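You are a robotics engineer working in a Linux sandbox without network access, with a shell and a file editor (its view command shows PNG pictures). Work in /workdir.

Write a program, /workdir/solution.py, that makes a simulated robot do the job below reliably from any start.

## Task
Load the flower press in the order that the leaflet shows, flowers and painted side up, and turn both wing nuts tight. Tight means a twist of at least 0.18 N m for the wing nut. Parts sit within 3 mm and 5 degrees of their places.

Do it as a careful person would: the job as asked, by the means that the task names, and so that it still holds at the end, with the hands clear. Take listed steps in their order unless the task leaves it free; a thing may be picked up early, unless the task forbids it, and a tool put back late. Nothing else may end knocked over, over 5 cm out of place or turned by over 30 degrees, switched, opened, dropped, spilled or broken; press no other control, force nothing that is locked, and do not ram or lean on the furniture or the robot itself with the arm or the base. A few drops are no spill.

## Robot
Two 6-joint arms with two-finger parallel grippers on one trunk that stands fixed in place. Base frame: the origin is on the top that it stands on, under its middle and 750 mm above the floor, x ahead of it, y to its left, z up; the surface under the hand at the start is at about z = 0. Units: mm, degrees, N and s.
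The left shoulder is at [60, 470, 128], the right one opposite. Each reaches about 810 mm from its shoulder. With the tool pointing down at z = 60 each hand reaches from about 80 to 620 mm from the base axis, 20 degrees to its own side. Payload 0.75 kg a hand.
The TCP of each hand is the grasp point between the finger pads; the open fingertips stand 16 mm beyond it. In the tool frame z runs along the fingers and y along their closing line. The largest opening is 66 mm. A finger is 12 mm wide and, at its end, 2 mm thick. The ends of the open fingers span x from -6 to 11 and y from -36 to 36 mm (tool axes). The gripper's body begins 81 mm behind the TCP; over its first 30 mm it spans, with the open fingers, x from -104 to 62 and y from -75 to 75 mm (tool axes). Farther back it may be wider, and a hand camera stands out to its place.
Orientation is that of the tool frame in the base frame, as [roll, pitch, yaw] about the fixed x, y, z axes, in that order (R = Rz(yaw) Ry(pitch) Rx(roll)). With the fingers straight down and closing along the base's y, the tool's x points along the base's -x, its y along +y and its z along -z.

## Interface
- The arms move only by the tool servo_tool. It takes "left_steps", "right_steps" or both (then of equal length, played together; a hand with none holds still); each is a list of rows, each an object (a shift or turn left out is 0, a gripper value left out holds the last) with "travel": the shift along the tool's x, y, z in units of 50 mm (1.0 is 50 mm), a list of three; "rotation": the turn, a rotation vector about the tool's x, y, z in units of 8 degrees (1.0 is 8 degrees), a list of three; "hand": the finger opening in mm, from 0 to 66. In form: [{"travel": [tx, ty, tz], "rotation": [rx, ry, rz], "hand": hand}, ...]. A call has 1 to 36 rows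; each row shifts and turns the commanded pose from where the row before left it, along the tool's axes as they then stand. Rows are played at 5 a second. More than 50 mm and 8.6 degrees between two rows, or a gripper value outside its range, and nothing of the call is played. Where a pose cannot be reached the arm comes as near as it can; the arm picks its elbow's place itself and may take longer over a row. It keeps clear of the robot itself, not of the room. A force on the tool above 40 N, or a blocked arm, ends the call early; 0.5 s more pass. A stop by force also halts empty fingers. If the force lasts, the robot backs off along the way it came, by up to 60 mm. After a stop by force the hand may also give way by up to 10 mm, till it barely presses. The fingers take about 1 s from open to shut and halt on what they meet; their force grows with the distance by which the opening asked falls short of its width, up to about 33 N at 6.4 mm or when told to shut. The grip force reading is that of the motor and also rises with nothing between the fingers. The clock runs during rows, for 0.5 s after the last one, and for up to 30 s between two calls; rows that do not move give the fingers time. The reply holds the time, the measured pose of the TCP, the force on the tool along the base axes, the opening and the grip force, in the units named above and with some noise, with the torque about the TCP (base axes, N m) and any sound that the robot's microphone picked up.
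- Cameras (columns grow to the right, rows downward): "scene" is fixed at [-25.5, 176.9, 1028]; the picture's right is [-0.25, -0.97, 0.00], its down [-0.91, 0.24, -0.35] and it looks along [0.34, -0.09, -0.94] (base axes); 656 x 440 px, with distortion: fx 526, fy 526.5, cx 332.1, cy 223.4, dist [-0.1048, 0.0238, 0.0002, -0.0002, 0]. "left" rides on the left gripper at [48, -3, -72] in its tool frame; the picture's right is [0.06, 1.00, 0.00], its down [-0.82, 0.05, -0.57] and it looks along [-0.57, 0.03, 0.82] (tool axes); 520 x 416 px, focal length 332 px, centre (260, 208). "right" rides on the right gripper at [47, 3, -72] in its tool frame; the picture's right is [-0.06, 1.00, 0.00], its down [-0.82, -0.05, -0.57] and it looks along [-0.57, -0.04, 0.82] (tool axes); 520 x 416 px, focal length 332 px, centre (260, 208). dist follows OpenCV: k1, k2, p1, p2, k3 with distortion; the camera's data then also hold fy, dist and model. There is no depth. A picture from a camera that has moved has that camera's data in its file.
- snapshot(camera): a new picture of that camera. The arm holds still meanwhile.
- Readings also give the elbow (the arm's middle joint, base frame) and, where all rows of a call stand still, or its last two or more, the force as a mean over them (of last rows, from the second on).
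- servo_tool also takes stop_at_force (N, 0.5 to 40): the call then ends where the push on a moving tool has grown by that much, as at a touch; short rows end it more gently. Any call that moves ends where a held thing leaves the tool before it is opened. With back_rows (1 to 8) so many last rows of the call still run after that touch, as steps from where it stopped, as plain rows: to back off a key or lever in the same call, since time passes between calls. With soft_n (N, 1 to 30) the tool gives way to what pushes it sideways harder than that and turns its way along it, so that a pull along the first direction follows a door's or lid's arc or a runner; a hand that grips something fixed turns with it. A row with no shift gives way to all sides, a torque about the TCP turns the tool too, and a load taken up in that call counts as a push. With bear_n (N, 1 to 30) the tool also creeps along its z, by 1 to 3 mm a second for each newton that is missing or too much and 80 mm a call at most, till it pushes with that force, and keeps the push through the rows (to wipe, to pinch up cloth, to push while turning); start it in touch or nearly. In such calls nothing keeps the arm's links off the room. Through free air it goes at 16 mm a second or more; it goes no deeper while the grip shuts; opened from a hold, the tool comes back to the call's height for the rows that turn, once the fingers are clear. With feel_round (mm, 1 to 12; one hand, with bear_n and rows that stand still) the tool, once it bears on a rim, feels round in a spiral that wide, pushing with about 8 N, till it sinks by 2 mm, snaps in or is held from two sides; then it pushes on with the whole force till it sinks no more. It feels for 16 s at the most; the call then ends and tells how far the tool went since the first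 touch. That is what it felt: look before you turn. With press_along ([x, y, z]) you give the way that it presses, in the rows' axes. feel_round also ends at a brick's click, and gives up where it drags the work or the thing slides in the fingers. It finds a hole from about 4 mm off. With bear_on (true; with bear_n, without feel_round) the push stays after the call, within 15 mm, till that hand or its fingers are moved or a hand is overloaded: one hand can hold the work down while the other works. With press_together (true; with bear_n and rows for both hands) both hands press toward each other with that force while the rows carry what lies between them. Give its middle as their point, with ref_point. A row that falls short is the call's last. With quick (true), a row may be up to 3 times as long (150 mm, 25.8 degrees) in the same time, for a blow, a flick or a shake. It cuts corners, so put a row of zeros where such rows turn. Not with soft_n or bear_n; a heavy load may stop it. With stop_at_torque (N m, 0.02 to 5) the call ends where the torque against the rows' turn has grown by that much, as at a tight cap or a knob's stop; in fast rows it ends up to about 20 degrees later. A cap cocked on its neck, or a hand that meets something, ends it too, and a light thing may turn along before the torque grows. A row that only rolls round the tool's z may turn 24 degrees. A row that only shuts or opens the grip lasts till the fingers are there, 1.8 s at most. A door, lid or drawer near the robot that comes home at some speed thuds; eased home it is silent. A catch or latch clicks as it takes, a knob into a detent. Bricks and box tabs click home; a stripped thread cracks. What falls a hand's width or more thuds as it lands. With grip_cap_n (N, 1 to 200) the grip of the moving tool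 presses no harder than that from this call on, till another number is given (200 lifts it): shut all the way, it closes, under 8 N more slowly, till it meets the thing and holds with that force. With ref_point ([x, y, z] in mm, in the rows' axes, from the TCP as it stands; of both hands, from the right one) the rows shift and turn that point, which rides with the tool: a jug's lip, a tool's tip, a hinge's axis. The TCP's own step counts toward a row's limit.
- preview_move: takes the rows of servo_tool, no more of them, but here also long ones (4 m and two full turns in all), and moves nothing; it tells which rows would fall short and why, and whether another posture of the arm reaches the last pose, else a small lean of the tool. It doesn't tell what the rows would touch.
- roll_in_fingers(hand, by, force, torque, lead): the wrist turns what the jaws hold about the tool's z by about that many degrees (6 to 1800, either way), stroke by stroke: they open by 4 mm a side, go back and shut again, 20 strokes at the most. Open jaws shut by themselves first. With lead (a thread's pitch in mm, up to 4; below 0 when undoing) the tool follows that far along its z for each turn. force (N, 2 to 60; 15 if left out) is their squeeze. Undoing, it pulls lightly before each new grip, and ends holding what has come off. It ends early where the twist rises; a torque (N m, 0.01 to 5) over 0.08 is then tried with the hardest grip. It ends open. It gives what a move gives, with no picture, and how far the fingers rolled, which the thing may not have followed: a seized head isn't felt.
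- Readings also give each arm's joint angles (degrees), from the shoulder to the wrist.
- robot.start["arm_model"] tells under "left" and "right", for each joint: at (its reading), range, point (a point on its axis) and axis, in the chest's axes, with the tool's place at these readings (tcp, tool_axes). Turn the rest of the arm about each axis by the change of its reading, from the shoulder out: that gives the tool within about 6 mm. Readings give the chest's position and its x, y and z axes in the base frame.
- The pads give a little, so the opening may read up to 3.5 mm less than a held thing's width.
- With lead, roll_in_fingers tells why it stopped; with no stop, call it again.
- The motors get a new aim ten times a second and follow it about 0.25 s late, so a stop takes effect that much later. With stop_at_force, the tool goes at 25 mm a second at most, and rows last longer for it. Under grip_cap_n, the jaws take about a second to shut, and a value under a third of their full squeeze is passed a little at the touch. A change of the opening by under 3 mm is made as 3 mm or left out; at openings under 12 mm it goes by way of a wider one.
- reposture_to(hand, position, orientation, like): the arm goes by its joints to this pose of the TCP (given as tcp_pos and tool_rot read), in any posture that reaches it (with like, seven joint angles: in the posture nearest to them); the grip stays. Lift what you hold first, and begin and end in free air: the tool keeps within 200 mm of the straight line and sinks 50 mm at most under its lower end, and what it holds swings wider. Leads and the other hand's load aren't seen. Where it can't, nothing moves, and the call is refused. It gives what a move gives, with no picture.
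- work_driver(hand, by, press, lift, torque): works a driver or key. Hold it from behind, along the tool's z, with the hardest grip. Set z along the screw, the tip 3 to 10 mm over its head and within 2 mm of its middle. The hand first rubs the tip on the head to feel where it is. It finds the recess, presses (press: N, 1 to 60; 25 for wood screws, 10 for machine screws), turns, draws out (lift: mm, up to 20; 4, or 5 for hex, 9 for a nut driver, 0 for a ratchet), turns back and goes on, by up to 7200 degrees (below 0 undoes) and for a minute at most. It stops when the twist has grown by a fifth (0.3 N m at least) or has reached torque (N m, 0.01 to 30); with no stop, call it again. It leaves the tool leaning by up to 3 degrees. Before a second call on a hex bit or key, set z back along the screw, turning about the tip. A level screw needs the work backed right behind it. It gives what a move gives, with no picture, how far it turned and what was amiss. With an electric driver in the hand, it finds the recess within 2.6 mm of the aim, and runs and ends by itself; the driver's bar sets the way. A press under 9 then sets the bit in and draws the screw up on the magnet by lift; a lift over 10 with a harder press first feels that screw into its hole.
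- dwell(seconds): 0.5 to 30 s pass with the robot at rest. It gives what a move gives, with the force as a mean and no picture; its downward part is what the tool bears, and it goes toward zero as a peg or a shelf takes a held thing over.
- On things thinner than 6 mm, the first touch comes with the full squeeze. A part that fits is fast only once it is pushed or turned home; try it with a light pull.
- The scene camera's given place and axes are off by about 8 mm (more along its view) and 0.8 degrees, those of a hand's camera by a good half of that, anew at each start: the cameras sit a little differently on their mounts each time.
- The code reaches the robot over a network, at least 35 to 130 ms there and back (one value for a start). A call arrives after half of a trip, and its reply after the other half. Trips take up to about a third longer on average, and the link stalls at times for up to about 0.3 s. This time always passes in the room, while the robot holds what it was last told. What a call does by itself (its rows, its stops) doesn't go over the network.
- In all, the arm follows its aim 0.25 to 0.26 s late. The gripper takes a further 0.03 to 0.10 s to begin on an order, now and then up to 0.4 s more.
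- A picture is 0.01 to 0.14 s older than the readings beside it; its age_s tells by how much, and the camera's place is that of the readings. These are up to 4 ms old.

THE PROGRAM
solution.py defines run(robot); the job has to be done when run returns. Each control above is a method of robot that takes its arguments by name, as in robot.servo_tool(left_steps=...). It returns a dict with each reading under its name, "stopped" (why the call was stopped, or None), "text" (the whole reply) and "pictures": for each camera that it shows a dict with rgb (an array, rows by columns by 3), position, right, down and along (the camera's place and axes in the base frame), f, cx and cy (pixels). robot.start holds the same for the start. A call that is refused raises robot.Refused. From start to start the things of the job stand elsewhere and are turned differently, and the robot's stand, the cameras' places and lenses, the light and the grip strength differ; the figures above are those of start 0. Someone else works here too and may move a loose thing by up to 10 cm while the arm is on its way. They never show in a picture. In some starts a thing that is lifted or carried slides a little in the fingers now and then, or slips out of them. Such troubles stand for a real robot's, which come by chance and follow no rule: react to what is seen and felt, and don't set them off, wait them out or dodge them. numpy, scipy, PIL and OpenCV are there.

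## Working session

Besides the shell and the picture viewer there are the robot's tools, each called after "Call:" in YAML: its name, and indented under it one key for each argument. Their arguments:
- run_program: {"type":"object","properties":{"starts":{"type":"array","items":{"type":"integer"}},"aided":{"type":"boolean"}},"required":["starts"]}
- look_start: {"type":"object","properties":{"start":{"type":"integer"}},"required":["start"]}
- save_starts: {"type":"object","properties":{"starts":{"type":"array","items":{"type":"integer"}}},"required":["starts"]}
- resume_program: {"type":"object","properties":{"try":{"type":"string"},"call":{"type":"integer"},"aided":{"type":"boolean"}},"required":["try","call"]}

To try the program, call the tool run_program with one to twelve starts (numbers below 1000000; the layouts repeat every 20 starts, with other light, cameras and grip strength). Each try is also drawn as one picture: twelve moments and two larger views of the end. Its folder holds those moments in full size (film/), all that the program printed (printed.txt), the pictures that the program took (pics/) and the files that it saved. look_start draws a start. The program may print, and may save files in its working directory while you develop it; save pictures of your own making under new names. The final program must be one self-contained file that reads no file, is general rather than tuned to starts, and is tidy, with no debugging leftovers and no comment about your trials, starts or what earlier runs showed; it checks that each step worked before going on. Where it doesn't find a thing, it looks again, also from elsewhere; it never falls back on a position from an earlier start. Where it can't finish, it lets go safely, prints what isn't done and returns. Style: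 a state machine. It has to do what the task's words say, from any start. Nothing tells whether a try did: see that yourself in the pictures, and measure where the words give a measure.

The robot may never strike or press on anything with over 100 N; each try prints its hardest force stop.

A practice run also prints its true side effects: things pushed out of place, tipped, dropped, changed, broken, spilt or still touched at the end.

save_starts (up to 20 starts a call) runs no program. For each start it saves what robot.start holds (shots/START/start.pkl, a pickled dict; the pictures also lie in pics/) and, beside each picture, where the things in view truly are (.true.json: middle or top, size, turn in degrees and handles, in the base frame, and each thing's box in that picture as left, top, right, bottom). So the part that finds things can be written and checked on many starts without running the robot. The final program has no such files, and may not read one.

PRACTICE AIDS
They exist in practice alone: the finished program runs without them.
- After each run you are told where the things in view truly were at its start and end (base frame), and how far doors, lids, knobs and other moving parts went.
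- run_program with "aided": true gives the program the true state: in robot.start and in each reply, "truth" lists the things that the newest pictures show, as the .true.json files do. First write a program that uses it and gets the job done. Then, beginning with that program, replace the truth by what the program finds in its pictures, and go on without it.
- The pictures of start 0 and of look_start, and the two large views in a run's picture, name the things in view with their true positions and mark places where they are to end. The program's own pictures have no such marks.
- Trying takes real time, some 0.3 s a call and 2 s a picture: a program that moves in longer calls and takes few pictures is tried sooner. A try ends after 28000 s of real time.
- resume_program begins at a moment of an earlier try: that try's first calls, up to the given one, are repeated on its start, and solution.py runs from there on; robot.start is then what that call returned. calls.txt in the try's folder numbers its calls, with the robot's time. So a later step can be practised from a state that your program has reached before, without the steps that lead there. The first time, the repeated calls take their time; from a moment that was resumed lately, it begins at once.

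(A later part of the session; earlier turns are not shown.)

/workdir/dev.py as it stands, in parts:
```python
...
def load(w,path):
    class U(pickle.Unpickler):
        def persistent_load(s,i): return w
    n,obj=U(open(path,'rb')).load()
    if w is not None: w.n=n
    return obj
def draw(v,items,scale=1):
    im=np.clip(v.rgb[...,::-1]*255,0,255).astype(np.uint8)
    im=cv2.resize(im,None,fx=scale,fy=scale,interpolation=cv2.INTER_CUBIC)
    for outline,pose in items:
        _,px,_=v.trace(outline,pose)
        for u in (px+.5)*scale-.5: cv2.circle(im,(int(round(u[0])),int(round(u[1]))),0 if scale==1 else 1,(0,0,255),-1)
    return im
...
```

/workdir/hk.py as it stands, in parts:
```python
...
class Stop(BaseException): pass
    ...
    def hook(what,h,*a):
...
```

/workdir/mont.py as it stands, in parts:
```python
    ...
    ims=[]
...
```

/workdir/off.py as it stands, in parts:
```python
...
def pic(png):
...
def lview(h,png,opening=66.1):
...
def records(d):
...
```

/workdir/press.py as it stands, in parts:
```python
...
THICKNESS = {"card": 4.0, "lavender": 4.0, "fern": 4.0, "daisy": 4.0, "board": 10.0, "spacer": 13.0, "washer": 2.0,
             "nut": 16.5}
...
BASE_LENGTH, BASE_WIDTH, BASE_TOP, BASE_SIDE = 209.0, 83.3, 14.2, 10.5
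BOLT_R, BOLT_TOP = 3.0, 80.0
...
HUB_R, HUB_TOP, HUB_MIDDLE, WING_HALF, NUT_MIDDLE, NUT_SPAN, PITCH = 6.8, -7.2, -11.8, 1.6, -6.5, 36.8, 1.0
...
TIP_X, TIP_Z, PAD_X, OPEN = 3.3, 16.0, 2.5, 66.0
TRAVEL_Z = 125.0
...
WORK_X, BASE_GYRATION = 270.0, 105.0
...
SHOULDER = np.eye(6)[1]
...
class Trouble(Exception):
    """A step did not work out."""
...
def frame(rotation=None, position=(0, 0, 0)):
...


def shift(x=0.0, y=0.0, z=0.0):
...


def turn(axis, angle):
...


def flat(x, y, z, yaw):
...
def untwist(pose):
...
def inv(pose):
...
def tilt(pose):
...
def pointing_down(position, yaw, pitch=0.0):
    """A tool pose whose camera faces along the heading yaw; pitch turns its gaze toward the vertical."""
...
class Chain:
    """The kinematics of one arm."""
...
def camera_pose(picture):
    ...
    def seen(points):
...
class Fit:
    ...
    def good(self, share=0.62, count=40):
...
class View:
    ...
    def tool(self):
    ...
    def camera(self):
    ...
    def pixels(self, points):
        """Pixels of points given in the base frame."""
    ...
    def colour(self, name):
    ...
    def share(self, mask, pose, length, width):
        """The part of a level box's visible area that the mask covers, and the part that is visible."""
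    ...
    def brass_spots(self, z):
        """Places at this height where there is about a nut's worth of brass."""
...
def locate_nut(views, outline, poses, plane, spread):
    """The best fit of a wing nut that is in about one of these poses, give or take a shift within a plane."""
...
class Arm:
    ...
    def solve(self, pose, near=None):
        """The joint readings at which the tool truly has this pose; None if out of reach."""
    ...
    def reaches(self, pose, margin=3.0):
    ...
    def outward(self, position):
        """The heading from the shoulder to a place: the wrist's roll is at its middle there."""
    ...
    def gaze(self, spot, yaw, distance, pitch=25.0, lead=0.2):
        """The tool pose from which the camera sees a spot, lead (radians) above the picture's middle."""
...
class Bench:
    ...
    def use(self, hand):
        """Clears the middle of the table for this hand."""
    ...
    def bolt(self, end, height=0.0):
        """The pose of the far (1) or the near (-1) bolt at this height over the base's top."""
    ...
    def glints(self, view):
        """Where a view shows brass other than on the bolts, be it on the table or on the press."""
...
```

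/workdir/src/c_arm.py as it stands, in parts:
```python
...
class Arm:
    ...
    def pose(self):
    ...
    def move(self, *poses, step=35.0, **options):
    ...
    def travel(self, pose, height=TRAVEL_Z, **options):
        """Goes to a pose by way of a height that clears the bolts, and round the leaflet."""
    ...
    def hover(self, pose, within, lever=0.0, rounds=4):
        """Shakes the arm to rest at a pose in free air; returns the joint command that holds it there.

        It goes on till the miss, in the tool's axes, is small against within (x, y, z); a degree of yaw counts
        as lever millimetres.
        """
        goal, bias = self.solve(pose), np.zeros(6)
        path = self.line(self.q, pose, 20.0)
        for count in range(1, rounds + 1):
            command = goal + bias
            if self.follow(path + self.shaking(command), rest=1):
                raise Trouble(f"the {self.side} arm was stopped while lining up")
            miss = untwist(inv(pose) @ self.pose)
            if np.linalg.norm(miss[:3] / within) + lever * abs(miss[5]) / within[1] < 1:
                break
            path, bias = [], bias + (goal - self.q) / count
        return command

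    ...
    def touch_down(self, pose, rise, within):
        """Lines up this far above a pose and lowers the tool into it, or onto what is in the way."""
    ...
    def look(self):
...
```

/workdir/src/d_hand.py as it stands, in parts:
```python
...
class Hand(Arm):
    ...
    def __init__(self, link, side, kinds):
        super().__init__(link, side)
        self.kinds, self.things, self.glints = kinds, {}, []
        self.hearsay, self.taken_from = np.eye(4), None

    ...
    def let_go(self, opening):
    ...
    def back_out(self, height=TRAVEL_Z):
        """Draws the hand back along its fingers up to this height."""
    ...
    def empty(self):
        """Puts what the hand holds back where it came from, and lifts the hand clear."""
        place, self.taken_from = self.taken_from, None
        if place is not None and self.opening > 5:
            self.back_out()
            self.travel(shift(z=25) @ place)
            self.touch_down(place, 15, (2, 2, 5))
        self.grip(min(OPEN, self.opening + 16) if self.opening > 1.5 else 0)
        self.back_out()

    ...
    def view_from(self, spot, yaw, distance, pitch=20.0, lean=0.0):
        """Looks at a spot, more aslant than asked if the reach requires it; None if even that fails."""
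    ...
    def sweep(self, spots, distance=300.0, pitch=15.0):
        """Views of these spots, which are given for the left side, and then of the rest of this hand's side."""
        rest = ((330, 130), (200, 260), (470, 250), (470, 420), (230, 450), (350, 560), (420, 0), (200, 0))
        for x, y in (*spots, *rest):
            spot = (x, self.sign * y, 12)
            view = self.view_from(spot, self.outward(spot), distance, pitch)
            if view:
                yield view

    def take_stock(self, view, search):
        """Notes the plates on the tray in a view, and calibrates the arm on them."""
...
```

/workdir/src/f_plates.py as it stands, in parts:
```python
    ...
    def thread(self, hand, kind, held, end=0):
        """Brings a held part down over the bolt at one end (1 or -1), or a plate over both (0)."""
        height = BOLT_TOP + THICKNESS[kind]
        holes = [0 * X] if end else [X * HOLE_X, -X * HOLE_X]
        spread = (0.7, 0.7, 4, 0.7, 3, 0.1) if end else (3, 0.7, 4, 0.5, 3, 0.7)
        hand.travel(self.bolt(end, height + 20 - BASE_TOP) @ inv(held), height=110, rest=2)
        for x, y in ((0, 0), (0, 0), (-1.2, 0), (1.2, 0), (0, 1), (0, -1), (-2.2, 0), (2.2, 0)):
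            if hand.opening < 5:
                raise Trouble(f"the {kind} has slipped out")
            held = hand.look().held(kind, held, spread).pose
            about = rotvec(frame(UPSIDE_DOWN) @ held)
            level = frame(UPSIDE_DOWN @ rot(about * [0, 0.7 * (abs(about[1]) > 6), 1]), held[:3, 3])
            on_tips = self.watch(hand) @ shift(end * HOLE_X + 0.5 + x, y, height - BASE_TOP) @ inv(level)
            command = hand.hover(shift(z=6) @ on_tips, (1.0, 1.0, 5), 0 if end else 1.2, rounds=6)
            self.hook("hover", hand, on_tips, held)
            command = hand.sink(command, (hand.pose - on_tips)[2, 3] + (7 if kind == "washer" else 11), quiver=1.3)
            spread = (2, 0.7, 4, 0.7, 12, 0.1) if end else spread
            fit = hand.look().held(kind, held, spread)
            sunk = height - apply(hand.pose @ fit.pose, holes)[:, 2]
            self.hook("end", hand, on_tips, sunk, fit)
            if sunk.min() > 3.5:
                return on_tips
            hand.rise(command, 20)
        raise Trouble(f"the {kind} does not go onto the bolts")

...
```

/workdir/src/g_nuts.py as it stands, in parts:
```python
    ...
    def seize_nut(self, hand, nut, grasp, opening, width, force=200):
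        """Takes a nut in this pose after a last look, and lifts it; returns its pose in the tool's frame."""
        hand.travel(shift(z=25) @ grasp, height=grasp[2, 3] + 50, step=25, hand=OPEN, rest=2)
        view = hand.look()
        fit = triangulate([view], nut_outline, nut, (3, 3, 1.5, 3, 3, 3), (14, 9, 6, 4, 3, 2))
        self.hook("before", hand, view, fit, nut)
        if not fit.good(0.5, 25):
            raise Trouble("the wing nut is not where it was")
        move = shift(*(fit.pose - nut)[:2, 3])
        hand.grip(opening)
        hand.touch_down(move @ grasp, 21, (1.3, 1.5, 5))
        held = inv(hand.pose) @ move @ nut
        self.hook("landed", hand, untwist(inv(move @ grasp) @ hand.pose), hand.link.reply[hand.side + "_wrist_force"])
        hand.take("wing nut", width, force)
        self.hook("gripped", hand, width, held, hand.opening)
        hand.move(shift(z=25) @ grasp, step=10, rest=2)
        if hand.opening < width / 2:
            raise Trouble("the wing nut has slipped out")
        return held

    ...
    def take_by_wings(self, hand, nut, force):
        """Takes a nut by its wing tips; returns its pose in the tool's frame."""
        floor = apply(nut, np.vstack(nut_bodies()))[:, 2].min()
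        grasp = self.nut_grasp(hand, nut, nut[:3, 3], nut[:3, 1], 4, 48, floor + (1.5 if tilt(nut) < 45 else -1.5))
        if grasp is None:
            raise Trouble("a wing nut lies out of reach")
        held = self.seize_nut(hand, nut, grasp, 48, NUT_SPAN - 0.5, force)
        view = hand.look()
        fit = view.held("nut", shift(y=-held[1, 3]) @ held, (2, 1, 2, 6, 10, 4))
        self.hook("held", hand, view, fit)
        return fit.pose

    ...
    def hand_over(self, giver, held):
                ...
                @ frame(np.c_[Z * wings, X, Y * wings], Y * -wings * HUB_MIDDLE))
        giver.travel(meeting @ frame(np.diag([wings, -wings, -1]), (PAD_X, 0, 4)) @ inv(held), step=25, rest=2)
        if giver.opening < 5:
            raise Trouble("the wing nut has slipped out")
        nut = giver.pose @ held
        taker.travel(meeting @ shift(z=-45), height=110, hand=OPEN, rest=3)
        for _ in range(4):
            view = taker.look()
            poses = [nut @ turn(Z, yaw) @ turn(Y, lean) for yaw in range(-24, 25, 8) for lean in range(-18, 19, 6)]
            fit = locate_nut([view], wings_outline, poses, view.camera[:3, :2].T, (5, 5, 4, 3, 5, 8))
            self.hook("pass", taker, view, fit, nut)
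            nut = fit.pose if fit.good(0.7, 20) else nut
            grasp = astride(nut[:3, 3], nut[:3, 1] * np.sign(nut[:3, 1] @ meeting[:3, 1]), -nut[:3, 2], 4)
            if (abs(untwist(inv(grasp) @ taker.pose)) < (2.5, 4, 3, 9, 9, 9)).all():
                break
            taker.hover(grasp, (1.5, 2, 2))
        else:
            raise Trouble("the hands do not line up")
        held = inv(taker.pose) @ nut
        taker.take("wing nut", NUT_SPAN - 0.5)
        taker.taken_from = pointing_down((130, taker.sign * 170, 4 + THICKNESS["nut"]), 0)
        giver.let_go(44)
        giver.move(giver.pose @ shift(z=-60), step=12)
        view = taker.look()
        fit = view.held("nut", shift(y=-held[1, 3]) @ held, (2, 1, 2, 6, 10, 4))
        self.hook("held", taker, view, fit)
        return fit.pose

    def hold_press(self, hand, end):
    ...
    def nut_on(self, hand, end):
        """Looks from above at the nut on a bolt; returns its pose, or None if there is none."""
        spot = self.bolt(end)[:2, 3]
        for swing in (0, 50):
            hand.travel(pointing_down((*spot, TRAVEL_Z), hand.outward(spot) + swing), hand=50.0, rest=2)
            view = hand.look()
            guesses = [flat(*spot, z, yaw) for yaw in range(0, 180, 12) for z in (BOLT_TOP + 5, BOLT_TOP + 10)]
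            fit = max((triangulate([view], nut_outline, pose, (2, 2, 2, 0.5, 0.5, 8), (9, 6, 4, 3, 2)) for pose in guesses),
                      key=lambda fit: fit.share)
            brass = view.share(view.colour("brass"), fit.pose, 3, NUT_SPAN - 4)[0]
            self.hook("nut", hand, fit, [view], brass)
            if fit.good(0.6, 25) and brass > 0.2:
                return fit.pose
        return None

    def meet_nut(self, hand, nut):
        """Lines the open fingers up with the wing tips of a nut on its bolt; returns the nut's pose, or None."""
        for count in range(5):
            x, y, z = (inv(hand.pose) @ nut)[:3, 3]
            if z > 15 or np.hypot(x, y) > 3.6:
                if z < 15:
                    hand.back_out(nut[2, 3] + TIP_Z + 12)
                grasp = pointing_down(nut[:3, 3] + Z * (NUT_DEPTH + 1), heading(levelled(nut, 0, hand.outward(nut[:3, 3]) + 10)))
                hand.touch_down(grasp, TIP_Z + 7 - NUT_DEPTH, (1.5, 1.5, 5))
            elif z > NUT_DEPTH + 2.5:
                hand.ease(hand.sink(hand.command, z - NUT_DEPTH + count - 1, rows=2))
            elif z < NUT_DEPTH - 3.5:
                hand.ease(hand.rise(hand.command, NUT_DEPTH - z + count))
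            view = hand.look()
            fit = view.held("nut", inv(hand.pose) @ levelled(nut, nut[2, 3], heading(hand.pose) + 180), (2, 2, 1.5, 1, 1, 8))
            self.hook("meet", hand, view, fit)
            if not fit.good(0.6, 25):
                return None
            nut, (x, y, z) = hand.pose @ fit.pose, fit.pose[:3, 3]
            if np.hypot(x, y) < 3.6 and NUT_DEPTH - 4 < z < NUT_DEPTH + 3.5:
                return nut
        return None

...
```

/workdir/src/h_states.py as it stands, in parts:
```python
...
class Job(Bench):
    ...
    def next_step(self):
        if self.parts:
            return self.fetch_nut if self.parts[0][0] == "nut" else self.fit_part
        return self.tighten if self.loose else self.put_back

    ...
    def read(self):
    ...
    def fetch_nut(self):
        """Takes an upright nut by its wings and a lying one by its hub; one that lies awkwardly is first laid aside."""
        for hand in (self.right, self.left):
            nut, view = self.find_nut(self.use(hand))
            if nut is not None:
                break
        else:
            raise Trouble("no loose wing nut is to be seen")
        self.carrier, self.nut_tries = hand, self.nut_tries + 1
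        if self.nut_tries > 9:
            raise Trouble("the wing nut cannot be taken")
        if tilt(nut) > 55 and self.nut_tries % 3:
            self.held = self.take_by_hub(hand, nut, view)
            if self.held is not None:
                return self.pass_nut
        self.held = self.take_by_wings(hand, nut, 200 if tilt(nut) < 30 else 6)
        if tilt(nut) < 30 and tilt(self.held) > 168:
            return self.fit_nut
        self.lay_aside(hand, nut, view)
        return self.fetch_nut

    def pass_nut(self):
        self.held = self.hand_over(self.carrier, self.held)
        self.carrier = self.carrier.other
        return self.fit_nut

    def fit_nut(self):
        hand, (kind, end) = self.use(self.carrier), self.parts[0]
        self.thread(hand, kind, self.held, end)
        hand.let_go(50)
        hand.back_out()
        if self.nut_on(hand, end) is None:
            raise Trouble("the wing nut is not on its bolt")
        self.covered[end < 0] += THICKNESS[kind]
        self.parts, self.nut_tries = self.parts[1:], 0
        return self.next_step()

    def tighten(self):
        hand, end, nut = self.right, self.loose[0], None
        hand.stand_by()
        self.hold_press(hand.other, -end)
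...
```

View /workdir/v/m.png

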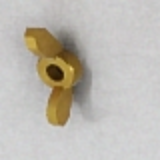

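```bash
cd /workdir; ls runs/041_start16/pics/*.png | wc -l; ls runs/041_start16/pics/*.png | xargs -n1 basename | tail -32 | tr '\n' ' '; python3 - <<'E'
from off import *
for i,(n,k,r) in enumerate(records('runs/041_start16'),1):
    if 245<i<286 and not isinstance(r,str) and n!='snapshot':
        s='left' if 'left_steps' in k else 'right'
        print(i,s,r.get('time_s'),r.get(s+'_tcp_pos'),r.get(s+'_tool_rot'))
J=load(None,'runs/041_start16/ck_215.pkl'); h=J.left
spot=np.array([128.31,169.08,8.])
for pitch in (-10,22):
    for less in range(0,41,5):
        p=h.gaze(spot,h.outward(spot),170,pitch-less); print(pitch-less,p[:3,3],h.reaches(p,8),h.solve(p))
E
```

```text
234
541_left.png 543_left.png 545_left.png 547_left.png 550_left.png 555_right.png 557_right.png 559_right.png 561_right.png 563_right.png 565_right.png 567_right.png 569_right.png 571_right.png 573_right.png 575_right.png 577_right.png 579_right.png 581_right.png 584_right.png 586_right.png 589_left.png 591_left.png 593_left.png 595_left.png 597_left.png 599_left.png 601_left.png 603_left.png 605_left.png 607_left.png 609_left.png 246 right 467.3 [320.7, -183.0, 100.6] [177.8, -20.0, -132.6]
248 right 470.3 [174.4, -281.9, 226.7] [178.4, -8.4, -123.6]
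250 right 473.0 [436.1, -262.5, 227.6] [177.8, -8.4, -151.2]
252 right 475.3 [438.0, -415.5, 221.6] [177.5, -9.7, -172.7]
254 right 477.9 [196.7, -442.4, 225.8] [177.3, -8.3, -172.9]
256 right 480.0 [317.3, -540.8, 223.7] [177.2, -9.2, 163.5]
258 right 484.2 [373.4, -53.4, 220.7] [178.4, 1.2, -127.2]
260 right 486.8 [184.8, -28.6, 219.9] [178.5, -9.7, -106.0]
262 right 489.1 [273.0, -202.4, 199.6] [179.4, 1.7, -90.3]
263 left 492.3 [338.0, 411.1, 226.8] [-175.3, -6.2, 170.2]
265 left 494.7 [509.7, 392.2, 229.4] [-175.2, -6.4, 170.3]
267 left 496.6 [490.5, 267.6, 228.3] [-175.6, -1.4, 155.5]
269 left 499.2 [305.4, 140.9, 225.4] [-176.1, -6.3, 127.7]
271 left 501.5 [172.8, 273.0, 226.6] [-176.2, -5.7, 123.6]
273 left 504.3 [440.0, 253.8, 230.0] [-175.8, -5.9, 150.6]
275 left 506.5 [445.1, 410.8, 222.4] [-175.4, -7.0, 172.3]
277 left 509.0 [203.4, 437.5, 225.6] [-175.1, -6.0, 172.4]
279 left 511.2 [325.2, 537.0, 224.0] [-174.9, -7.0, -163.5]
281 left 515.5 [372.3, 44.1, 224.5] [-176.4, 3.7, 126.4]
283 left 517.9 [180.6, 18.5, 221.8] [-176.6, -6.8, 105.2]
285 right 519.2 [272.7, -203.9, 200.5] [179.7, 1.8, -89.9]
-10 [120.06 201.72  88.11] True [ 76.62 -15.38 134.37   3.47  47.61  -0.6 ]
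-15 [118.54 208.4   84.87] True [ 76.65 -19.33 139.4    3.42  41.53  -0.54]
-20 [117.09 214.79  81.05] True [ 76.67 -23.06 144.42   3.35  35.24  -0.46]
-25 [115.72 220.82  76.67] True [ 76.71 -26.49 149.41   3.24  28.68  -0.33]
-30 [114.44 226.46  71.77] True [ 76.75 -29.51 154.37   3.05  21.73  -0.11]
-35 [113.26 231.66  66.38] False [ 76.81 -31.91 159.29   2.64  14.22   0.33]
-40 [112.18 236.38  60.55] False [ 76.87 -33.37 164.13   1.28   5.83   1.73]
-45 [111.23 240.59  54.32] False [ 76.95 -33.31 168.87  22.66  -4.05 -19.58]
-50 [110.39 244.25  47.73] False [ 77.06 -30.59 173.4    5.9  -16.27  -2.72]
22 [130.61 155.34  93.77] True [ 76.54  12.73 101.8    3.58  84.06  -0.76]
17 [128.94 162.68  94.66] True [ 76.54   8.14 106.93   3.57  78.53  -0.74]
12 [127.26 170.07  94.88] True [ 76.55   3.6  112.04   3.56  72.95  -0.73]
7 [125.58 177.45  94.45] True [ 76.57  -0.88 117.14   3.54  67.33  -0.71]
2 [123.92 184.76  93.36] True [ 76.58  -5.27 122.22   3.53  61.64  -0.69]
-3 [122.28 191.96  91.61] True [ 76.59  -9.57 127.29   3.51  55.87  -0.66]
-8 [120.69 198.97  89.23] True [ 76.61 -13.75 132.35   3.48  49.99  -0.62]
-13 [119.14 205.76  86.24] True [ 76.64 -17.77 137.39   3.44  43.98  -0.57]
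-18 [117.66 212.27  82.64] True [ 76.66 -21.6  142.42   3.38  37.78  -0.5 ]
```

```bash
cd /workdir; cat > t34.py <<'E'
from off import *
J=load(None,'runs/041_start16/ck_215.pkl')
h=J.left; ims=[]
for png in sorted(glob.glob('runs/041_start16/pics/*left.png')):
    p=pic(png)
    if np.linalg.norm(np.array(p['position'])-[150,320,300])<60:
        v=lview(h,png); print(png,p['position'],v.pixels(np.array([139,167,10.])),v.brass_spots(8.),J.glints(v))
        ims.append(draw(v,[]))
cv2.imwrite('v/m.png',ims[0])
E
python3 t34.py
```

```text
runs/041_start16/pics/313_left.png [152.1, 307.7, 303.8] [148.22 176.56] [] []
runs/041_start16/pics/365_left.png [152.9, 306.1, 305.3] [150.59 175.06] [] []
runs/041_start16/pics/425_left.png [152.8, 307.0, 304.2] [149.33 176.48] [] []
runs/041_start16/pics/477_left.png [153.8, 307.0, 304.7] [148.92 176.18] [] []
runs/041_start16/pics/537_left.png [154.5, 306.8, 304.4] [149.71 175.16] [] []
runs/041_start16/pics/597_left.png [154.8, 306.8, 304.3] [147.8  173.85] [] []
```

View /workdir/v/m.png

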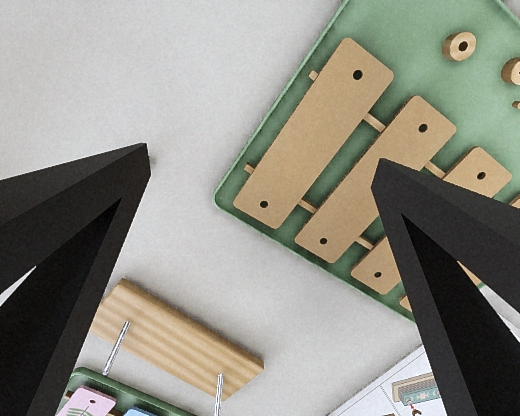

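```bash
cd /workdir; cat > sub.py <<'E'
def sub(path,a,b):
    path='/workdir/src/'+path
    s=open(path).read(); assert s.count(a)==1,(path,s.count(a),a); open(path,'w').write(s.replace(a,b))
E
python3 - <<'E'
from sub import sub
# hover starts high
sub('c_arm.py','''        It goes on till the miss, in the tool's axes, is small against within (x, y, z); a degree of yaw counts
        as lever millimetres.
        """
        goal, bias = self.solve(pose), np.zeros(6)
''','''        It goes on till the miss, in the tool's axes, is small against within (x, y, z); a degree of yaw counts
        as lever millimetres. The first round aims high, since an outstretched arm sags.
        """
        reach = np.linalg.norm((pose[:3, 3] - self.chain.shoulder)[:2])
        goal, bias = self.solve(pose), -SHOULDER * max(0.0, reach - 250) / 400
''')
sub('f_plates.py','hand.hover(shift(z=6) @ on_tips,','hand.hover(shift(z=7) @ on_tips,')
sub('f_plates.py','''            if sunk.min() > 3.5:
''','''            if 3.5 < sunk.min() < (11 if kind == "nut" else 30):
''')
# sweep varies, put-down place is remembered
sub('d_hand.py','''        for x, y in (*spots, *rest):
            spot = (x, self.sign * y, 12)
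            view = self.view_from(spot, self.outward(spot), distance, pitch)
            if view:
                yield view
''','''        for x, y in (*spots, *rest):
            spot = (x, self.sign * y, 12)
            view = self.view_from(spot, self.outward(spot) + (0, 50, -50)[self.vain_sweeps % 3], distance, pitch)
            if view:
                yield view
        self.vain_sweeps += 1
''')
sub('d_hand.py','''        self.kinds, self.things, self.glints = kinds, {}, []
''','''        self.kinds, self.things, self.glints, self.vain_sweeps = kinds, {}, [], 0
''')
sub('d_hand.py','(200, 260), (470, 250)','(170, 200), (470, 250)')
sub('g_nuts.py','''        view = hand.look()
        fit = view.held("nut", shift(y=-held[1, 3]) @ held, (2, 1, 2, 6, 10, 4))
        self.hook("held", hand, view, fit)
        return fit.pose

    def lay_aside''','''        return self.nut_in_hand(hand, held)

    def nut_in_hand(self, hand, held):
        """Measures a nut held by its wing tips near this pose; None if it sits askew or is not to be seen."""
        view = hand.look()
        held = shift(y=-held[1, 3]) @ held @ turn(Z, 180 * (held[1, 1] < 0))
        fit = view.held("nut", held, (2, 1, 2, 6, 10, 4))
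        self.hook("held", hand, view, fit)
        return fit.pose if fit.good(0.6, 25) and tilt(fit.pose) > 165 else None

    def lay_aside''')
sub('g_nuts.py','''        """Takes a nut by its wing tips; returns its pose in the tool's frame."""''','''        """Takes a nut by its wing tips; returns its pose in the tool's frame if it is fit to go onto a bolt."""''')
sub('g_nuts.py','''        taker.taken_from = pointing_down((130, taker.sign * 170, 4 + THICKNESS["nut"]), 0)
        giver.let_go(44)
        giver.move(giver.pose @ shift(z=-60), step=12)
        view = taker.look()
        fit = view.held("nut", shift(y=-held[1, 3]) @ held, (2, 1, 2, 6, 10, 4))
        self.hook("held", taker, view, fit)
        return fit.pose
''','''        taker.taken_from = pointing_down((130, taker.sign * 170, 4 + THICKNESS["nut"]), 0)
        giver.let_go(44)
        giver.move(giver.pose @ shift(z=-60), step=12)
        taker.move(pointing_down((WORK_X, taker.sign * 20, 140), 0), step=25, rest=2)
        return self.nut_in_hand(taker, held)
''')
sub('g_nuts.py','''            poses = [nut @ turn(Z, yaw) @ turn(Y, lean) for yaw in range(-24, 25, 8) for lean in range(-18, 19, 6)]
            fit = locate_nut([view], wings_outline, poses, view.camera[:3, :2].T, (5, 5, 4, 3, 5, 8))
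''','''            poses = [nut @ turn(Z, yaw) @ turn(Y, lean) @ turn(X, roll)
                     for yaw in range(-36, 37, 9) for lean in range(-18, 19, 9) for roll in range(-24, 25, 12)]
            fit = locate_nut([view], wings_outline, poses, view.camera[:3, :2].T, (5, 5, 4, 6, 6, 8))
''')
s=open('src/g_nuts.py').read()
a=s.index('        spot = self.bolt(end)[:2, 3]\n'); b=s.index('    def meet_nut')
s=s[:a]+'''        top = self.bolt(end, BOLT_TOP + 7 - BASE_TOP)
        for swing in (0, 50, -50):
            yaw = hand.outward(top[:3, 3])
            hand.travel(flat(*top[:2, 3], TRAVEL_Z + 12, yaw) @ pointing_down(-15 * X, swing), hand=50.0, rest=2)
            view = hand.look()
            fit = locate_nut([view], nut_outline, [top @ turn(Z, yaw) for yaw in range(0, 180, 10)], np.array([X, Y]),
                             (3, 3, 3, 0.5, 0.5, 8))
            self.hook("nut", hand, fit, [view])
            if (fit.good(0.65, 25) and np.linalg.norm((fit.pose - top)[:3, 3]) < 16
                    and view.share(view.colour("brass"), fit.pose, 3, NUT_SPAN - 4)[0] > 0.2):
                return fit.pose
        return None

'''+s[b:]
open('src/g_nuts.py','w').write(s)
sub('h_states.py','''        for hand in (self.right, self.left):
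            nut, view''','''        for hand in sorted((self.right, self.left), key=lambda hand: not hand.glints):
            nut, view''')
sub('h_states.py','''        if tilt(nut) < 30 and tilt(self.held) > 168:''','''        if tilt(nut) < 30 and self.held is not None:''')
sub('h_states.py','''        self.carrier = self.carrier.other
        return self.fit_nut

    def fit_nut(self):
        hand, (kind, end) = self.use(self.carrier), self.parts[0]
        self.thread(hand, kind, self.held, end)
        hand.let_go(50)
        hand.back_out()
        if self.nut_on(hand, end) is None:
            raise Trouble("the wing nut is not on its bolt")
        self.covered[end < 0] += THICKNESS[kind]
''','''        self.carrier = self.carrier.other
        if self.held is None:
            raise Trouble("the wing nut sits askew in the fingers")
        return self.fit_nut

    def fit_nut(self):
        hand, (kind, end) = self.use(self.carrier), self.parts[0]
        if self.released is None:
            self.thread(hand, kind, self.held, end)
            self.released = kind
            hand.let_go(50)
            hand.back_out()
        nut, self.released = self.nut_on(hand, end), None
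        if nut is None:
            raise Trouble("the wing nut is not on its bolt")
        self.covered[end < 0] += THICKNESS[kind]
''')
sub('h_states.py','''        if self.parts:
            return self.fetch_nut if self.parts[0][0] == "nut" else self.fit_part
''','''        if self.parts and self.parts[0][0] == "nut":
            return self.fit_nut if self.released else self.fetch_nut
        if self.parts:
            return self.fit_part
''')
sub('d_hand.py','''            self.touch_down(place, 15, (2, 2, 5))
''','''            self.touch_down(place, 15, (2, 2, 5))
            self.glints.insert(0, place[:3, 3] * [1, 1, 0] + 8 * Z)
''')
E
./build.sh
cat > t35.py <<'E'
from off import *
# nut_on offline
for d,ck,side,end,lo,hi in (('041_start19','ck_129','left',1,0,0),('041_start0','ck_141','left',-1,0,0),('041_start16','ck_144','left',1,0,0)):
    J=load(None,f'runs/{d}/{ck}.pkl'); h=getattr(J,side)
    top=J.bolt(end,BOLT_TOP+7-BASE_TOP)
    for png in sorted(glob.glob(f'runs/{d}/pics/*{side}.png')):
        p=pic(png); tool=camera_pose(p)@inv(h.nominal_mount)
        if np.linalg.norm((tool-top)[:2,3])<14 and tool[2,3]<135:
            v=lview(h,png,50.)
            f=locate_nut([v],nut_outline,[top@turn(Z,y) for y in range(0,180,10)],np.array([X,Y]),(3,3,3,.5,.5,8))
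            if f.pose is not None: print(png,tool[2,3].round(),(f.pose-top)[:3,3],round(f.share,2),f.count,round(v.share(v.colour('brass'),f.pose,3,NUT_SPAN-4)[0],2))
# crooked pass
J=load(None,'runs/041_start16/ck_133.pkl'); giver,taker=J.right,J.left
r=records('runs/041_start16')[134][2]; print(r['time_s'])
giver.q=np.array(r['right_joint angles'])[Chain.MOVING]
wings,lean=np.sign(J.held[1,2]),0.7*np.degrees(np.arcsin(J.held[2,2]))
nut=giver.pose@shift(PAD_X,0,11)@turn(X,wings*lean)@frame(np.c_[Z*wings,X,Y*wings],Y*-wings*HUB_MIDDLE)
for png in sorted(glob.glob('runs/041_start16/pics/*left.png')):
    if not 150<int(png.split('/')[-1][:3])<190: continue
    v=lview(taker,png)
    if np.linalg.norm(v.tool[:3,3]-nut[:3,3])>70: continue
    t=time.time()
    poses=[nut@turn(Z,yaw)@turn(Y,lean)@turn(X,roll) for yaw in range(-36,37,9) for lean in range(-18,19,9) for roll in range(-24,25,12)]
    f=locate_nut([v],wings_outline,poses,v.camera[:3,:2].T,(5,5,4,6,6,8))
    print(png,untwist(inv(nut)@f.pose),f.share,f.count,tilt(f.pose),time.time()-t)
E
python3 t35.py
```

```text
runs/041_start19/pics/163_left.png 117.0 [ 7.09  0.92 -0.93] 0.42 30.0 0.99
runs/041_start19/pics/173_left.png 92.0 [2.32 2.91 3.16] 0.82 59.0 0.83
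runs/041_start19/pics/178_left.png 108.0 [1.98 3.61 3.12] 0.94 63.0 0.89
runs/041_start19/pics/180_left.png 107.0 [1.57 3.93 3.75] 0.96 68.0 0.85
runs/041_start19/pics/228_left.png 119.0 [2.79 4.72 2.43] 0.63 45.0 0.98
runs/041_start19/pics/234_left.png 110.0 [ 4.15  4.78 -1.07] 0.6 43.0 0.99
runs/041_start19/pics/237_left.png 119.0 [2.96 4.91 4.3 ] 0.85 61.0 0.96
runs/041_start19/pics/247_left.png 110.0 [3.06 4.8  2.63] 0.62 45.0 0.89
runs/041_start19/pics/249_left.png 112.0 [ 4.34  4.91 -1.39] 0.62 44.0 0.97
runs/041_start19/pics/259_left.png 86.0 [1.45 9.93 3.76] 0.57 36.0 0.92
runs/041_start19/pics/263_left.png 107.0 [ 1.1  11.37  3.68] 0.94 65.0 0.87
runs/041_start19/pics/265_left.png 108.0 [ 2.15 11.66  2.26] 0.78 50.0 0.8
runs/041_start0/pics/072_left.png 129.0 [ 1.85 -1.02  0.69] 0.22 14.0 0.0
runs/041_start0/pics/177_left.png 115.0 [6.02 1.43 2.45] 0.45 32.0 0.97
runs/041_start0/pics/184_left.png 94.0 [-0.56  3.99  3.72] 0.67 49.0 0.86
runs/041_start0/pics/188_left.png 121.0 [-0.41  4.17  4.3 ] 0.89 58.0 0.85
runs/041_start0/pics/190_left.png 121.0 [-0.58  3.89  4.75] 0.96 65.0 0.89
runs/041_start0/pics/271_left.png 103.0 [-0.41  4.02  3.69] 0.74 49.0 0.79
runs/041_start0/pics/348_left.png 129.0 [-0.49  4.55  4.4 ] 0.93 62.0 0.86
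runs/041_start0/pics/350_left.png 102.0 [-0.65  4.16  3.96] 0.75 49.0 0.76
runs/041_start0/pics/437_left.png 102.0 [-0.5   3.93  4.05] 0.75 48.0 0.74
runs/041_start0/pics/519_left.png 101.0 [-0.35  4.    3.95] 0.72 46.0 0.76
runs/041_start0/pics/600_left.png 102.0 [-0.25  4.19  3.77] 0.77 50.0 0.8
runs/041_start16/pics/179_left.png 130.0 [-12.59 -12.54  -0.75] 0.35 22.0 0.85
runs/041_start16/pics/188_left.png 102.0 [ -0.27 -13.33   0.41] 0.44 27.0 0.53
runs/041_start16/pics/192_left.png 121.0 [-9.14  4.3  -0.85] 0.43 29.0 0.28
runs/041_start16/pics/194_left.png 121.0 [-12.02  -9.46   1.73] 0.32 21.0 0.22
278.6
runs/041_start16/pics/166_left.png [  7.59   1.57  -0.2  -21.58  -4.57  33.12] 0.8857142857142857 31.0 34.654478976688836 0.2996492385864258
runs/041_start16/pics/171_left.png [  8.33   1.98  -1.26 -21.1   -5.73  33.16] 0.9024390243902439 37.0 33.45711847617291 0.3034026622772217
runs/041_start16/pics/175_left.png [  8.23  -0.31  -2.76 -22.85  -7.07  27.45] 0.5952380952380952 25.0 33.7510645525794 0.3006315231323242
```

Call:
run_program:
  starts: [16,19,14,15,24,20]
  aided: true

```text
start 16: the program ran to its end; ended at 315 s after 157 calls; force stops 0; side effects: none; picture: runs/042_start16/film.png
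truly, at the start (base frame, mm): flower press base middle [386.0, 17.0, 41.0], turned -155.0 degrees; corrugated card middle [244.0, 278.0, 16.0], turned -86.0 degrees; lavender blotter middle [395.0, -220.0, 16.0], turned -91.0 degrees; corrugated card middle [318.0, 282.0, 16.0], turned -87.0 degrees; fern blotter middle [245.0, -220.0, 16.0], turned -90.0 degrees; corrugated card middle [394.0, 286.0, 16.0], turned -88.0 degrees; daisy blotter middle [319.0, -220.0, 16.0], turned -89.0 degrees; corrugated card middle [468.0, 289.0, 16.0], turned -89.0 degrees; painted top board middle [469.0, -220.0, 19.0], turned -90.0 degrees; bobbin spacer middle [290.0, 411.0, 12.0], turned -87.0 degrees; washer middle [247.0, -350.0, 15.0], turned -90.0 degrees; bobbin spacer middle [344.0, 429.0, 12.0], turned 9.0 degrees; washer middle [302.0, -350.0, 15.0], turned -90.0 degrees; wing nut middle [360.0, -397.0, 9.0], turned 124.0 degrees; wing nut middle [425.0, -405.0, 6.0], turned -176.0 degrees; blotter tray middle [357.0, -255.0, 9.0], turned -90.0 degrees
truly, at the end (base frame, mm): flower press base middle [282.0, -1.0, 41.0], turned 175.0 degrees; corrugated card middle [244.0, 278.0, 16.0], turned -86.0 degrees; lavender blotter middle [395.0, -220.0, 16.0], turned -91.0 degrees; corrugated card middle [318.0, 282.0, 16.0], turned -87.0 degrees; fern blotter middle [245.0, -220.0, 16.0], turned -90.0 degrees; corrugated card middle [394.0, 286.0, 16.0], turned -88.0 degrees; daisy blotter middle [319.0, -220.0, 16.0], turned -89.0 degrees; corrugated card middle [468.0, 289.0, 16.0], turned -89.0 degrees; painted top board middle [469.0, -220.0, 19.0], turned -90.0 degrees; bobbin spacer middle [290.0, 411.0, 12.0], turned -87.0 degrees; washer middle [246.0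, -350.0, 15.0], turned -90.0 degrees; bobbin spacer middle [344.0, 429.0, 12.0], turned 9.0 degrees; washer middle [301.0, -350.0, 15.0], turned -90.0 degrees; wing nut middle [214.0, 5.0, 85.0], turned -95.0 degrees; wing nut middle [350.0, -8.0, 85.0], turned -96.0 degrees; blotter tray middle [357.0, -255.0, 9.0], turned -90.0 degrees

start 19: the program ran to its end; ended at 438 s after 205 calls; force stops 0; side effects: none; picture: runs/042_start19/film.png
truly, at the start (base frame, mm): flower press base middle [351.0, -71.0, 41.0], turned 116.0 degrees; corrugated card middle [235.0, 235.0, 16.0], turned -92.0 degrees; lavender blotter middle [390.0, -327.0, 16.0], turned -97.0 degrees; corrugated card middle [309.0, 230.0, 16.0], turned -93.0 degrees; fern blotter middle [241.0, -311.0, 16.0], turned -96.0 degrees; corrugated card middle [385.0, 225.0, 16.0], turned -94.0 degrees; daisy blotter middle [315.0, -319.0, 16.0], turned -95.0 degrees; corrugated card middle [459.0, 221.0, 16.0], turned -95.0 degrees; painted top board middle [464.0, -335.0, 19.0], turned -96.0 degrees; bobbin spacer middle [295.0, 361.0, 12.0], turned -94.0 degrees; washer middle [229.0, -441.0, 15.0], turned -96.0 degrees; bobbin spacer middle [375.0, 356.0, 12.0], turned -94.0 degrees; washer middle [284.0, -446.0, 15.0], turned -96.0 degrees; wing nut middle [321.0, -498.0, 10.0], turned -88.0 degrees; wing nut middle [474.0, -485.0, 12.0], turned 1.0 degrees; card tray middle [349.0, 263.0, 7.0], turned -94.0 degrees
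truly, at the end (base frame, mm): flower press base middle [269.0, 1.0, 41.0], turned 172.0 degrees; corrugated card middle [235.0, 235.0, 16.0], turned -92.0 degrees; lavender blotter middle [393.0, -325.0, 16.0], turned -97.0 degrees; corrugated card middle [309.0, 230.0, 16.0], turned -93.0 degrees; fern blotter middle [244.0, -311.0, 16.0], turned -96.0 degrees; corrugated card middle [385.0, 225.0, 16.0], turned -94.0 degrees; daisy blotter middle [317.0, -318.0, 16.0], turned -95.0 degrees; corrugated card middle [459.0, 221.0, 16.0], turned -95.0 degrees; painted top board middle [467.0, -333.0, 19.0], turned -96.0 degrees; washer middle [233.0, -440.0, 15.0], turned -96.0 degrees; bobbin spacer middle [375.0, 356.0, 12.0], turned -94.0 degrees; washer middle [288.0, -446.0, 15.0], turned -96.0 degrees; wing nut middle [202.0, 10.0, 85.0], turned -98.0 degrees; wing nut middle [337.0, -9.0, 85.0], turned -99.0 degrees; blotter tray middle [352.0, -356.0, 9.0], turned -96.0 degrees; card tray middle [349.0, 263.0, 7.0], turned -94.0 degrees

start 14: the program ran to its end; ended at 370 s after 173 calls; force stops 0; side effects: none; picture: runs/042_start14/film.png
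truly, at the start (base frame, mm): flower press base middle [322.0, -85.0, 41.0], turned 44.0 degrees; corrugated card middle [242.0, 226.0, 16.0], turned -89.0 degrees; lavender blotter middle [391.0, -328.0, 16.0], turned -95.0 degrees; corrugated card middle [316.0, 226.0, 16.0], turned -90.0 degrees; fern blotter middle [242.0, -318.0, 16.0], turned -94.0 degrees; corrugated card middle [392.0, 226.0, 16.0], turned -91.0 degrees; daisy blotter middle [315.0, -323.0, 16.0], turned -93.0 degrees; corrugated card middle [466.0, 226.0, 16.0], turned -92.0 degrees; painted top board middle [465.0, -333.0, 19.0], turned -94.0 degrees; washer middle [235.0, -448.0, 15.0], turned -94.0 degrees; bobbin spacer middle [335.0, 380.0, 12.0], turned -105.0 degrees; washer middle [290.0, -451.0, 15.0], turned -94.0 degrees; wing nut middle [330.0, -481.0, 12.0], turned -99.0 degrees; wing nut middle [598.0, -316.0, 6.0], turned 98.0 degrees; card tray middle [354.0, 261.0, 7.0], turned -90.0 degrees; press leaflet middle [630.0, -50.0, 133.0], turned -90.0 degrees
truly, at the end (base frame, mm): flower press base middle [268.0, -3.0, 41.0], turned -4.0 degrees; corrugated card middle [242.0, 226.0, 16.0], turned -89.0 degrees; lavender blotter middle [391.0, -328.0, 16.0], turned -95.0 degrees; corrugated card middle [316.0, 226.0, 16.0], turned -90.0 degrees; fern blotter middle [242.0, -318.0, 16.0], turned -94.0 degrees; corrugated card middle [392.0, 226.0, 16.0], turned -91.0 degrees; daisy blotter middle [316.0, -323.0, 16.0], turned -93.0 degrees; corrugated card middle [466.0, 226.0, 16.0], turned -92.0 degrees; painted top board middle [465.0, -333.0, 19.0], turned -94.0 degrees; bobbin spacer middle [294.0, 356.0, 12.0], turned -90.0 degrees; washer middle [235.0,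 -448.0, 15.0], turned -94.0 degrees; bobbin spacer middle [335.0, 380.0, 12.0], turned -105.0 degrees; wing nut middle [336.0, -8.0, 85.0], turned -94.0 degrees; wing nut middle [200.0, 1.0, 85.0], turned -94.0 degrees; blotter tray middle [351.0, -360.0, 9.0], turned -94.0 degrees; card tray middle [354.0, 261.0, 7.0], turned -90.0 degrees

start 15: the program ran to its end; ended at 394 s after 199 calls; force stops 0; side effects: none; picture: runs/042_start15/film.png
truly, at the start (base frame, mm): flower press base middle [391.0, -31.0, 41.0], turned -24.0 degrees; corrugated card middle [245.0, 220.0, 16.0], turned -89.0 degrees; lavender blotter middle [391.0, -325.0, 16.0], turned -88.0 degrees; corrugated card middle [319.0, 220.0, 16.0], turned -90.0 degrees; fern blotter middle [241.0, -333.0, 16.0], turned -87.0 degrees; corrugated card middle [395.0, 220.0, 16.0], turned -91.0 degrees; daisy blotter middle [315.0, -329.0, 16.0], turned -86.0 degrees; corrugated card middle [469.0, 220.0, 16.0], turned -92.0 degrees; painted top board middle [465.0, -321.0, 19.0], turned -87.0 degrees; bobbin spacer middle [345.0, 402.0, 7.0], turned -113.0 degrees; washer middle [250.0, -463.0, 15.0], turned -87.0 degrees; bobbin spacer middle [414.0, 400.0, 7.0], turned 70.0 degrees; washer middle [305.0, -460.0, 15.0], turned -87.0 degrees; wing nut middle [360.0, -455.0, 12.0], turned 111.0 degrees; wing nut middle [490.0, -468.0, 12.0], turned 3.0 degrees; blotter tray middle [355.0, -362.0, 9.0], turned -87.0 degrees
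truly, at the end (base frame, mm): flower press base middle [273.0, 9.0, 41.0], turned -8.0 degrees; corrugated card middle [245.0, 220.0, 16.0], turned -89.0 degrees; lavender blotter middle [372.0, -318.0, 16.0], turned -93.0 degrees; corrugated card middle [319.0, 220.0, 16.0], turned -90.0 degrees; fern blotter middle [223.0, -312.0, 16.0], turned -92.0 degrees; corrugated card middle [395.0, 220.0, 16.0], turned -91.0 degrees; daisy blotter middle [296.0, -315.0, 16.0], turned -91.0 degrees; corrugated card middle [469.0, 220.0, 16.0], turned -92.0 degrees; painted top board middle [447.0, -321.0, 19.0], turned -92.0 degrees; bobbin spacer middle [345.0, 402.0, 7.0], turned -113.0 degrees; washer middle [219.0, -442.0, 15.0], turned -92.0 degrees; bobbin spacer middle [414.0, 400.0, 7.0], turned 70.0 degrees; washer middle [275.0, -444.0, 15.0], turned -92.0 degrees; wing nut middle [206.0, 18.0, 85.0], turned -98.0 degrees; wing nut middle [341.0, -1.0, 85.0], turned -99.0 degrees; blotter tray middle [333.0, -351.0, 9.0], turned -92.0 degrees
fetch_nut: the wing nut was missed

start 24: the program ran to its end; ended at 340 s after 160 calls; force stops 0; side effects: none; picture: runs/042_start24/film.png
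truly, at the start (base frame, mm): flower press base middle [277.0, 19.0, 41.0], turned -30.0 degrees; corrugated card middle [247.0, 286.0, 16.0], turned -86.0 degrees; lavender blotter middle [392.0, -258.0, 16.0], turned -91.0 degrees; corrugated card middle [321.0, 289.0, 16.0], turned -87.0 degrees; fern blotter middle [242.0, -258.0, 16.0], turned -90.0 degrees; corrugated card middle [397.0, 292.0, 16.0], turned -88.0 degrees; daisy blotter middle [316.0, -258.0, 16.0], turned -89.0 degrees; corrugated card middle [470.0, 296.0, 16.0], turned -89.0 degrees; painted top board middle [466.0, -257.0, 19.0], turned -90.0 degrees; bobbin spacer middle [293.0, 418.0, 12.0], turned -88.0 degrees; washer middle [245.0, -388.0, 15.0], turned -90.0 degrees; bobbin spacer middle [377.0, 435.0, 12.0], turned 113.0 degrees; washer middle [300.0, -388.0, 15.0], turned -90.0 degrees; wing nut middle [551.0, -210.0, 6.0], turned 99.0 degrees; card tray middle [357.0, 326.0, 7.0], turned -88.0 degrees; press leaflet middle [634.0, 67.0, 133.0], turned -90.0 degrees
truly, at the end (base frame, mm): flower press base middle [266.0, 4.0, 41.0], turned -9.0 degrees; corrugated card middle [247.0, 286.0, 16.0], turned -86.0 degrees; lavender blotter middle [392.0, -258.0, 16.0], turned -91.0 degrees; corrugated card middle [321.0, 289.0, 16.0], turned -87.0 degrees; fern blotter middle [242.0, -258.0, 16.0], turned -90.0 degrees; corrugated card middle [397.0, 292.0, 16.0], turned -88.0 degrees; daisy blotter middle [316.0, -258.0, 16.0], turned -89.0 degrees; corrugated card middle [470.0, 296.0, 16.0], turned -89.0 degrees; painted top board middle [466.0, -257.0, 19.0], turned -90.0 degrees; bobbin spacer middle [293.0, 418.0, 12.0], turned -88.0 degrees; washer middle [245.0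, -388.0, 15.0], turned -90.0 degrees; bobbin spacer middle [377.0, 435.0, 12.0], turned 113.0 degrees; washer middle [300.0, -388.0, 15.0], turned -90.0 degrees; wing nut middle [333.0, -7.0, 85.0], turned -99.0 degrees; wing nut middle [199.0, 14.0, 85.0], turned -98.0 degrees; blotter tray middle [355.0, -293.0, 9.0], turned -90.0 degrees

start 20: the program ran to its end; ended at 343 s after 157 calls; force stops 0; side effects: none; picture: runs/042_start20/film.png
truly, at the start (base frame, mm): flower press base middle [343.0, -36.0, 41.0], turned 4.0 degrees; corrugated card middle [241.0, 291.0, 16.0], turned -84.0 degrees; lavender blotter middle [395.0, -220.0, 16.0], turned -91.0 degrees; corrugated card middle [315.0, 297.0, 16.0], turned -85.0 degrees; fern blotter middle [245.0, -220.0, 16.0], turned -90.0 degrees; corrugated card middle [391.0, 304.0, 16.0], turned -86.0 degrees; daisy blotter middle [319.0, -220.0, 16.0], turned -89.0 degrees; corrugated card middle [464.0, 310.0, 16.0], turned -87.0 degrees; painted top board middle [469.0, -220.0, 19.0], turned -90.0 degrees; bobbin spacer middle [344.0, 447.0, 12.0], turned -91.0 degrees; washer middle [247.0, -350.0, 15.0], turned -90.0 degrees; bobbin spacer middle [390.0, 429.0, 12.0], turned 105.0 degrees; washer middle [302.0, -350.0, 15.0], turned -90.0 degrees; wing nut middle [356.0, -377.0, 12.0], turned -28.0 degrees; wing nut middle [549.0, -217.0, 6.0], turned 83.0 degrees; card tray middle [350.0, 335.0, 7.0], turned -85.0 degrees
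truly, at the end (base frame, mm): flower press base middle [277.0, -2.0, 41.0], turned -6.0 degrees; corrugated card middle [241.0, 291.0, 16.0], turned -84.0 degrees; lavender blotter middle [395.0, -220.0, 16.0], turned -91.0 degrees; corrugated card middle [315.0, 297.0, 16.0], turned -85.0 degrees; fern blotter middle [245.0, -220.0, 16.0], turned -90.0 degrees; corrugated card middle [391.0, 304.0, 16.0], turned -86.0 degrees; daisy blotter middle [319.0, -220.0, 16.0], turned -89.0 degrees; corrugated card middle [464.0, 310.0, 16.0], turned -87.0 degrees; painted top board middle [469.0, -220.0, 19.0], turned -90.0 degrees; bobbin spacer middle [344.0, 447.0, 12.0], turned -91.0 degrees; washer middle [247.0, -350.0, 15.0], turned -90.0 degrees; bobbin spacer middle [390.0, 429.0, 12.0], turned 105.0 degrees; washer middle [302.0, -350.0, 15.0], turned -90.0 degrees; wing nut middle [210.0, 4.0, 85.0], turned -96.0 degrees; wing nut middle [345.0, -9.0, 85.0], turned -95.0 degrees; blotter tray middle [357.0, -255.0, 9.0], turned -90.0 degrees
```

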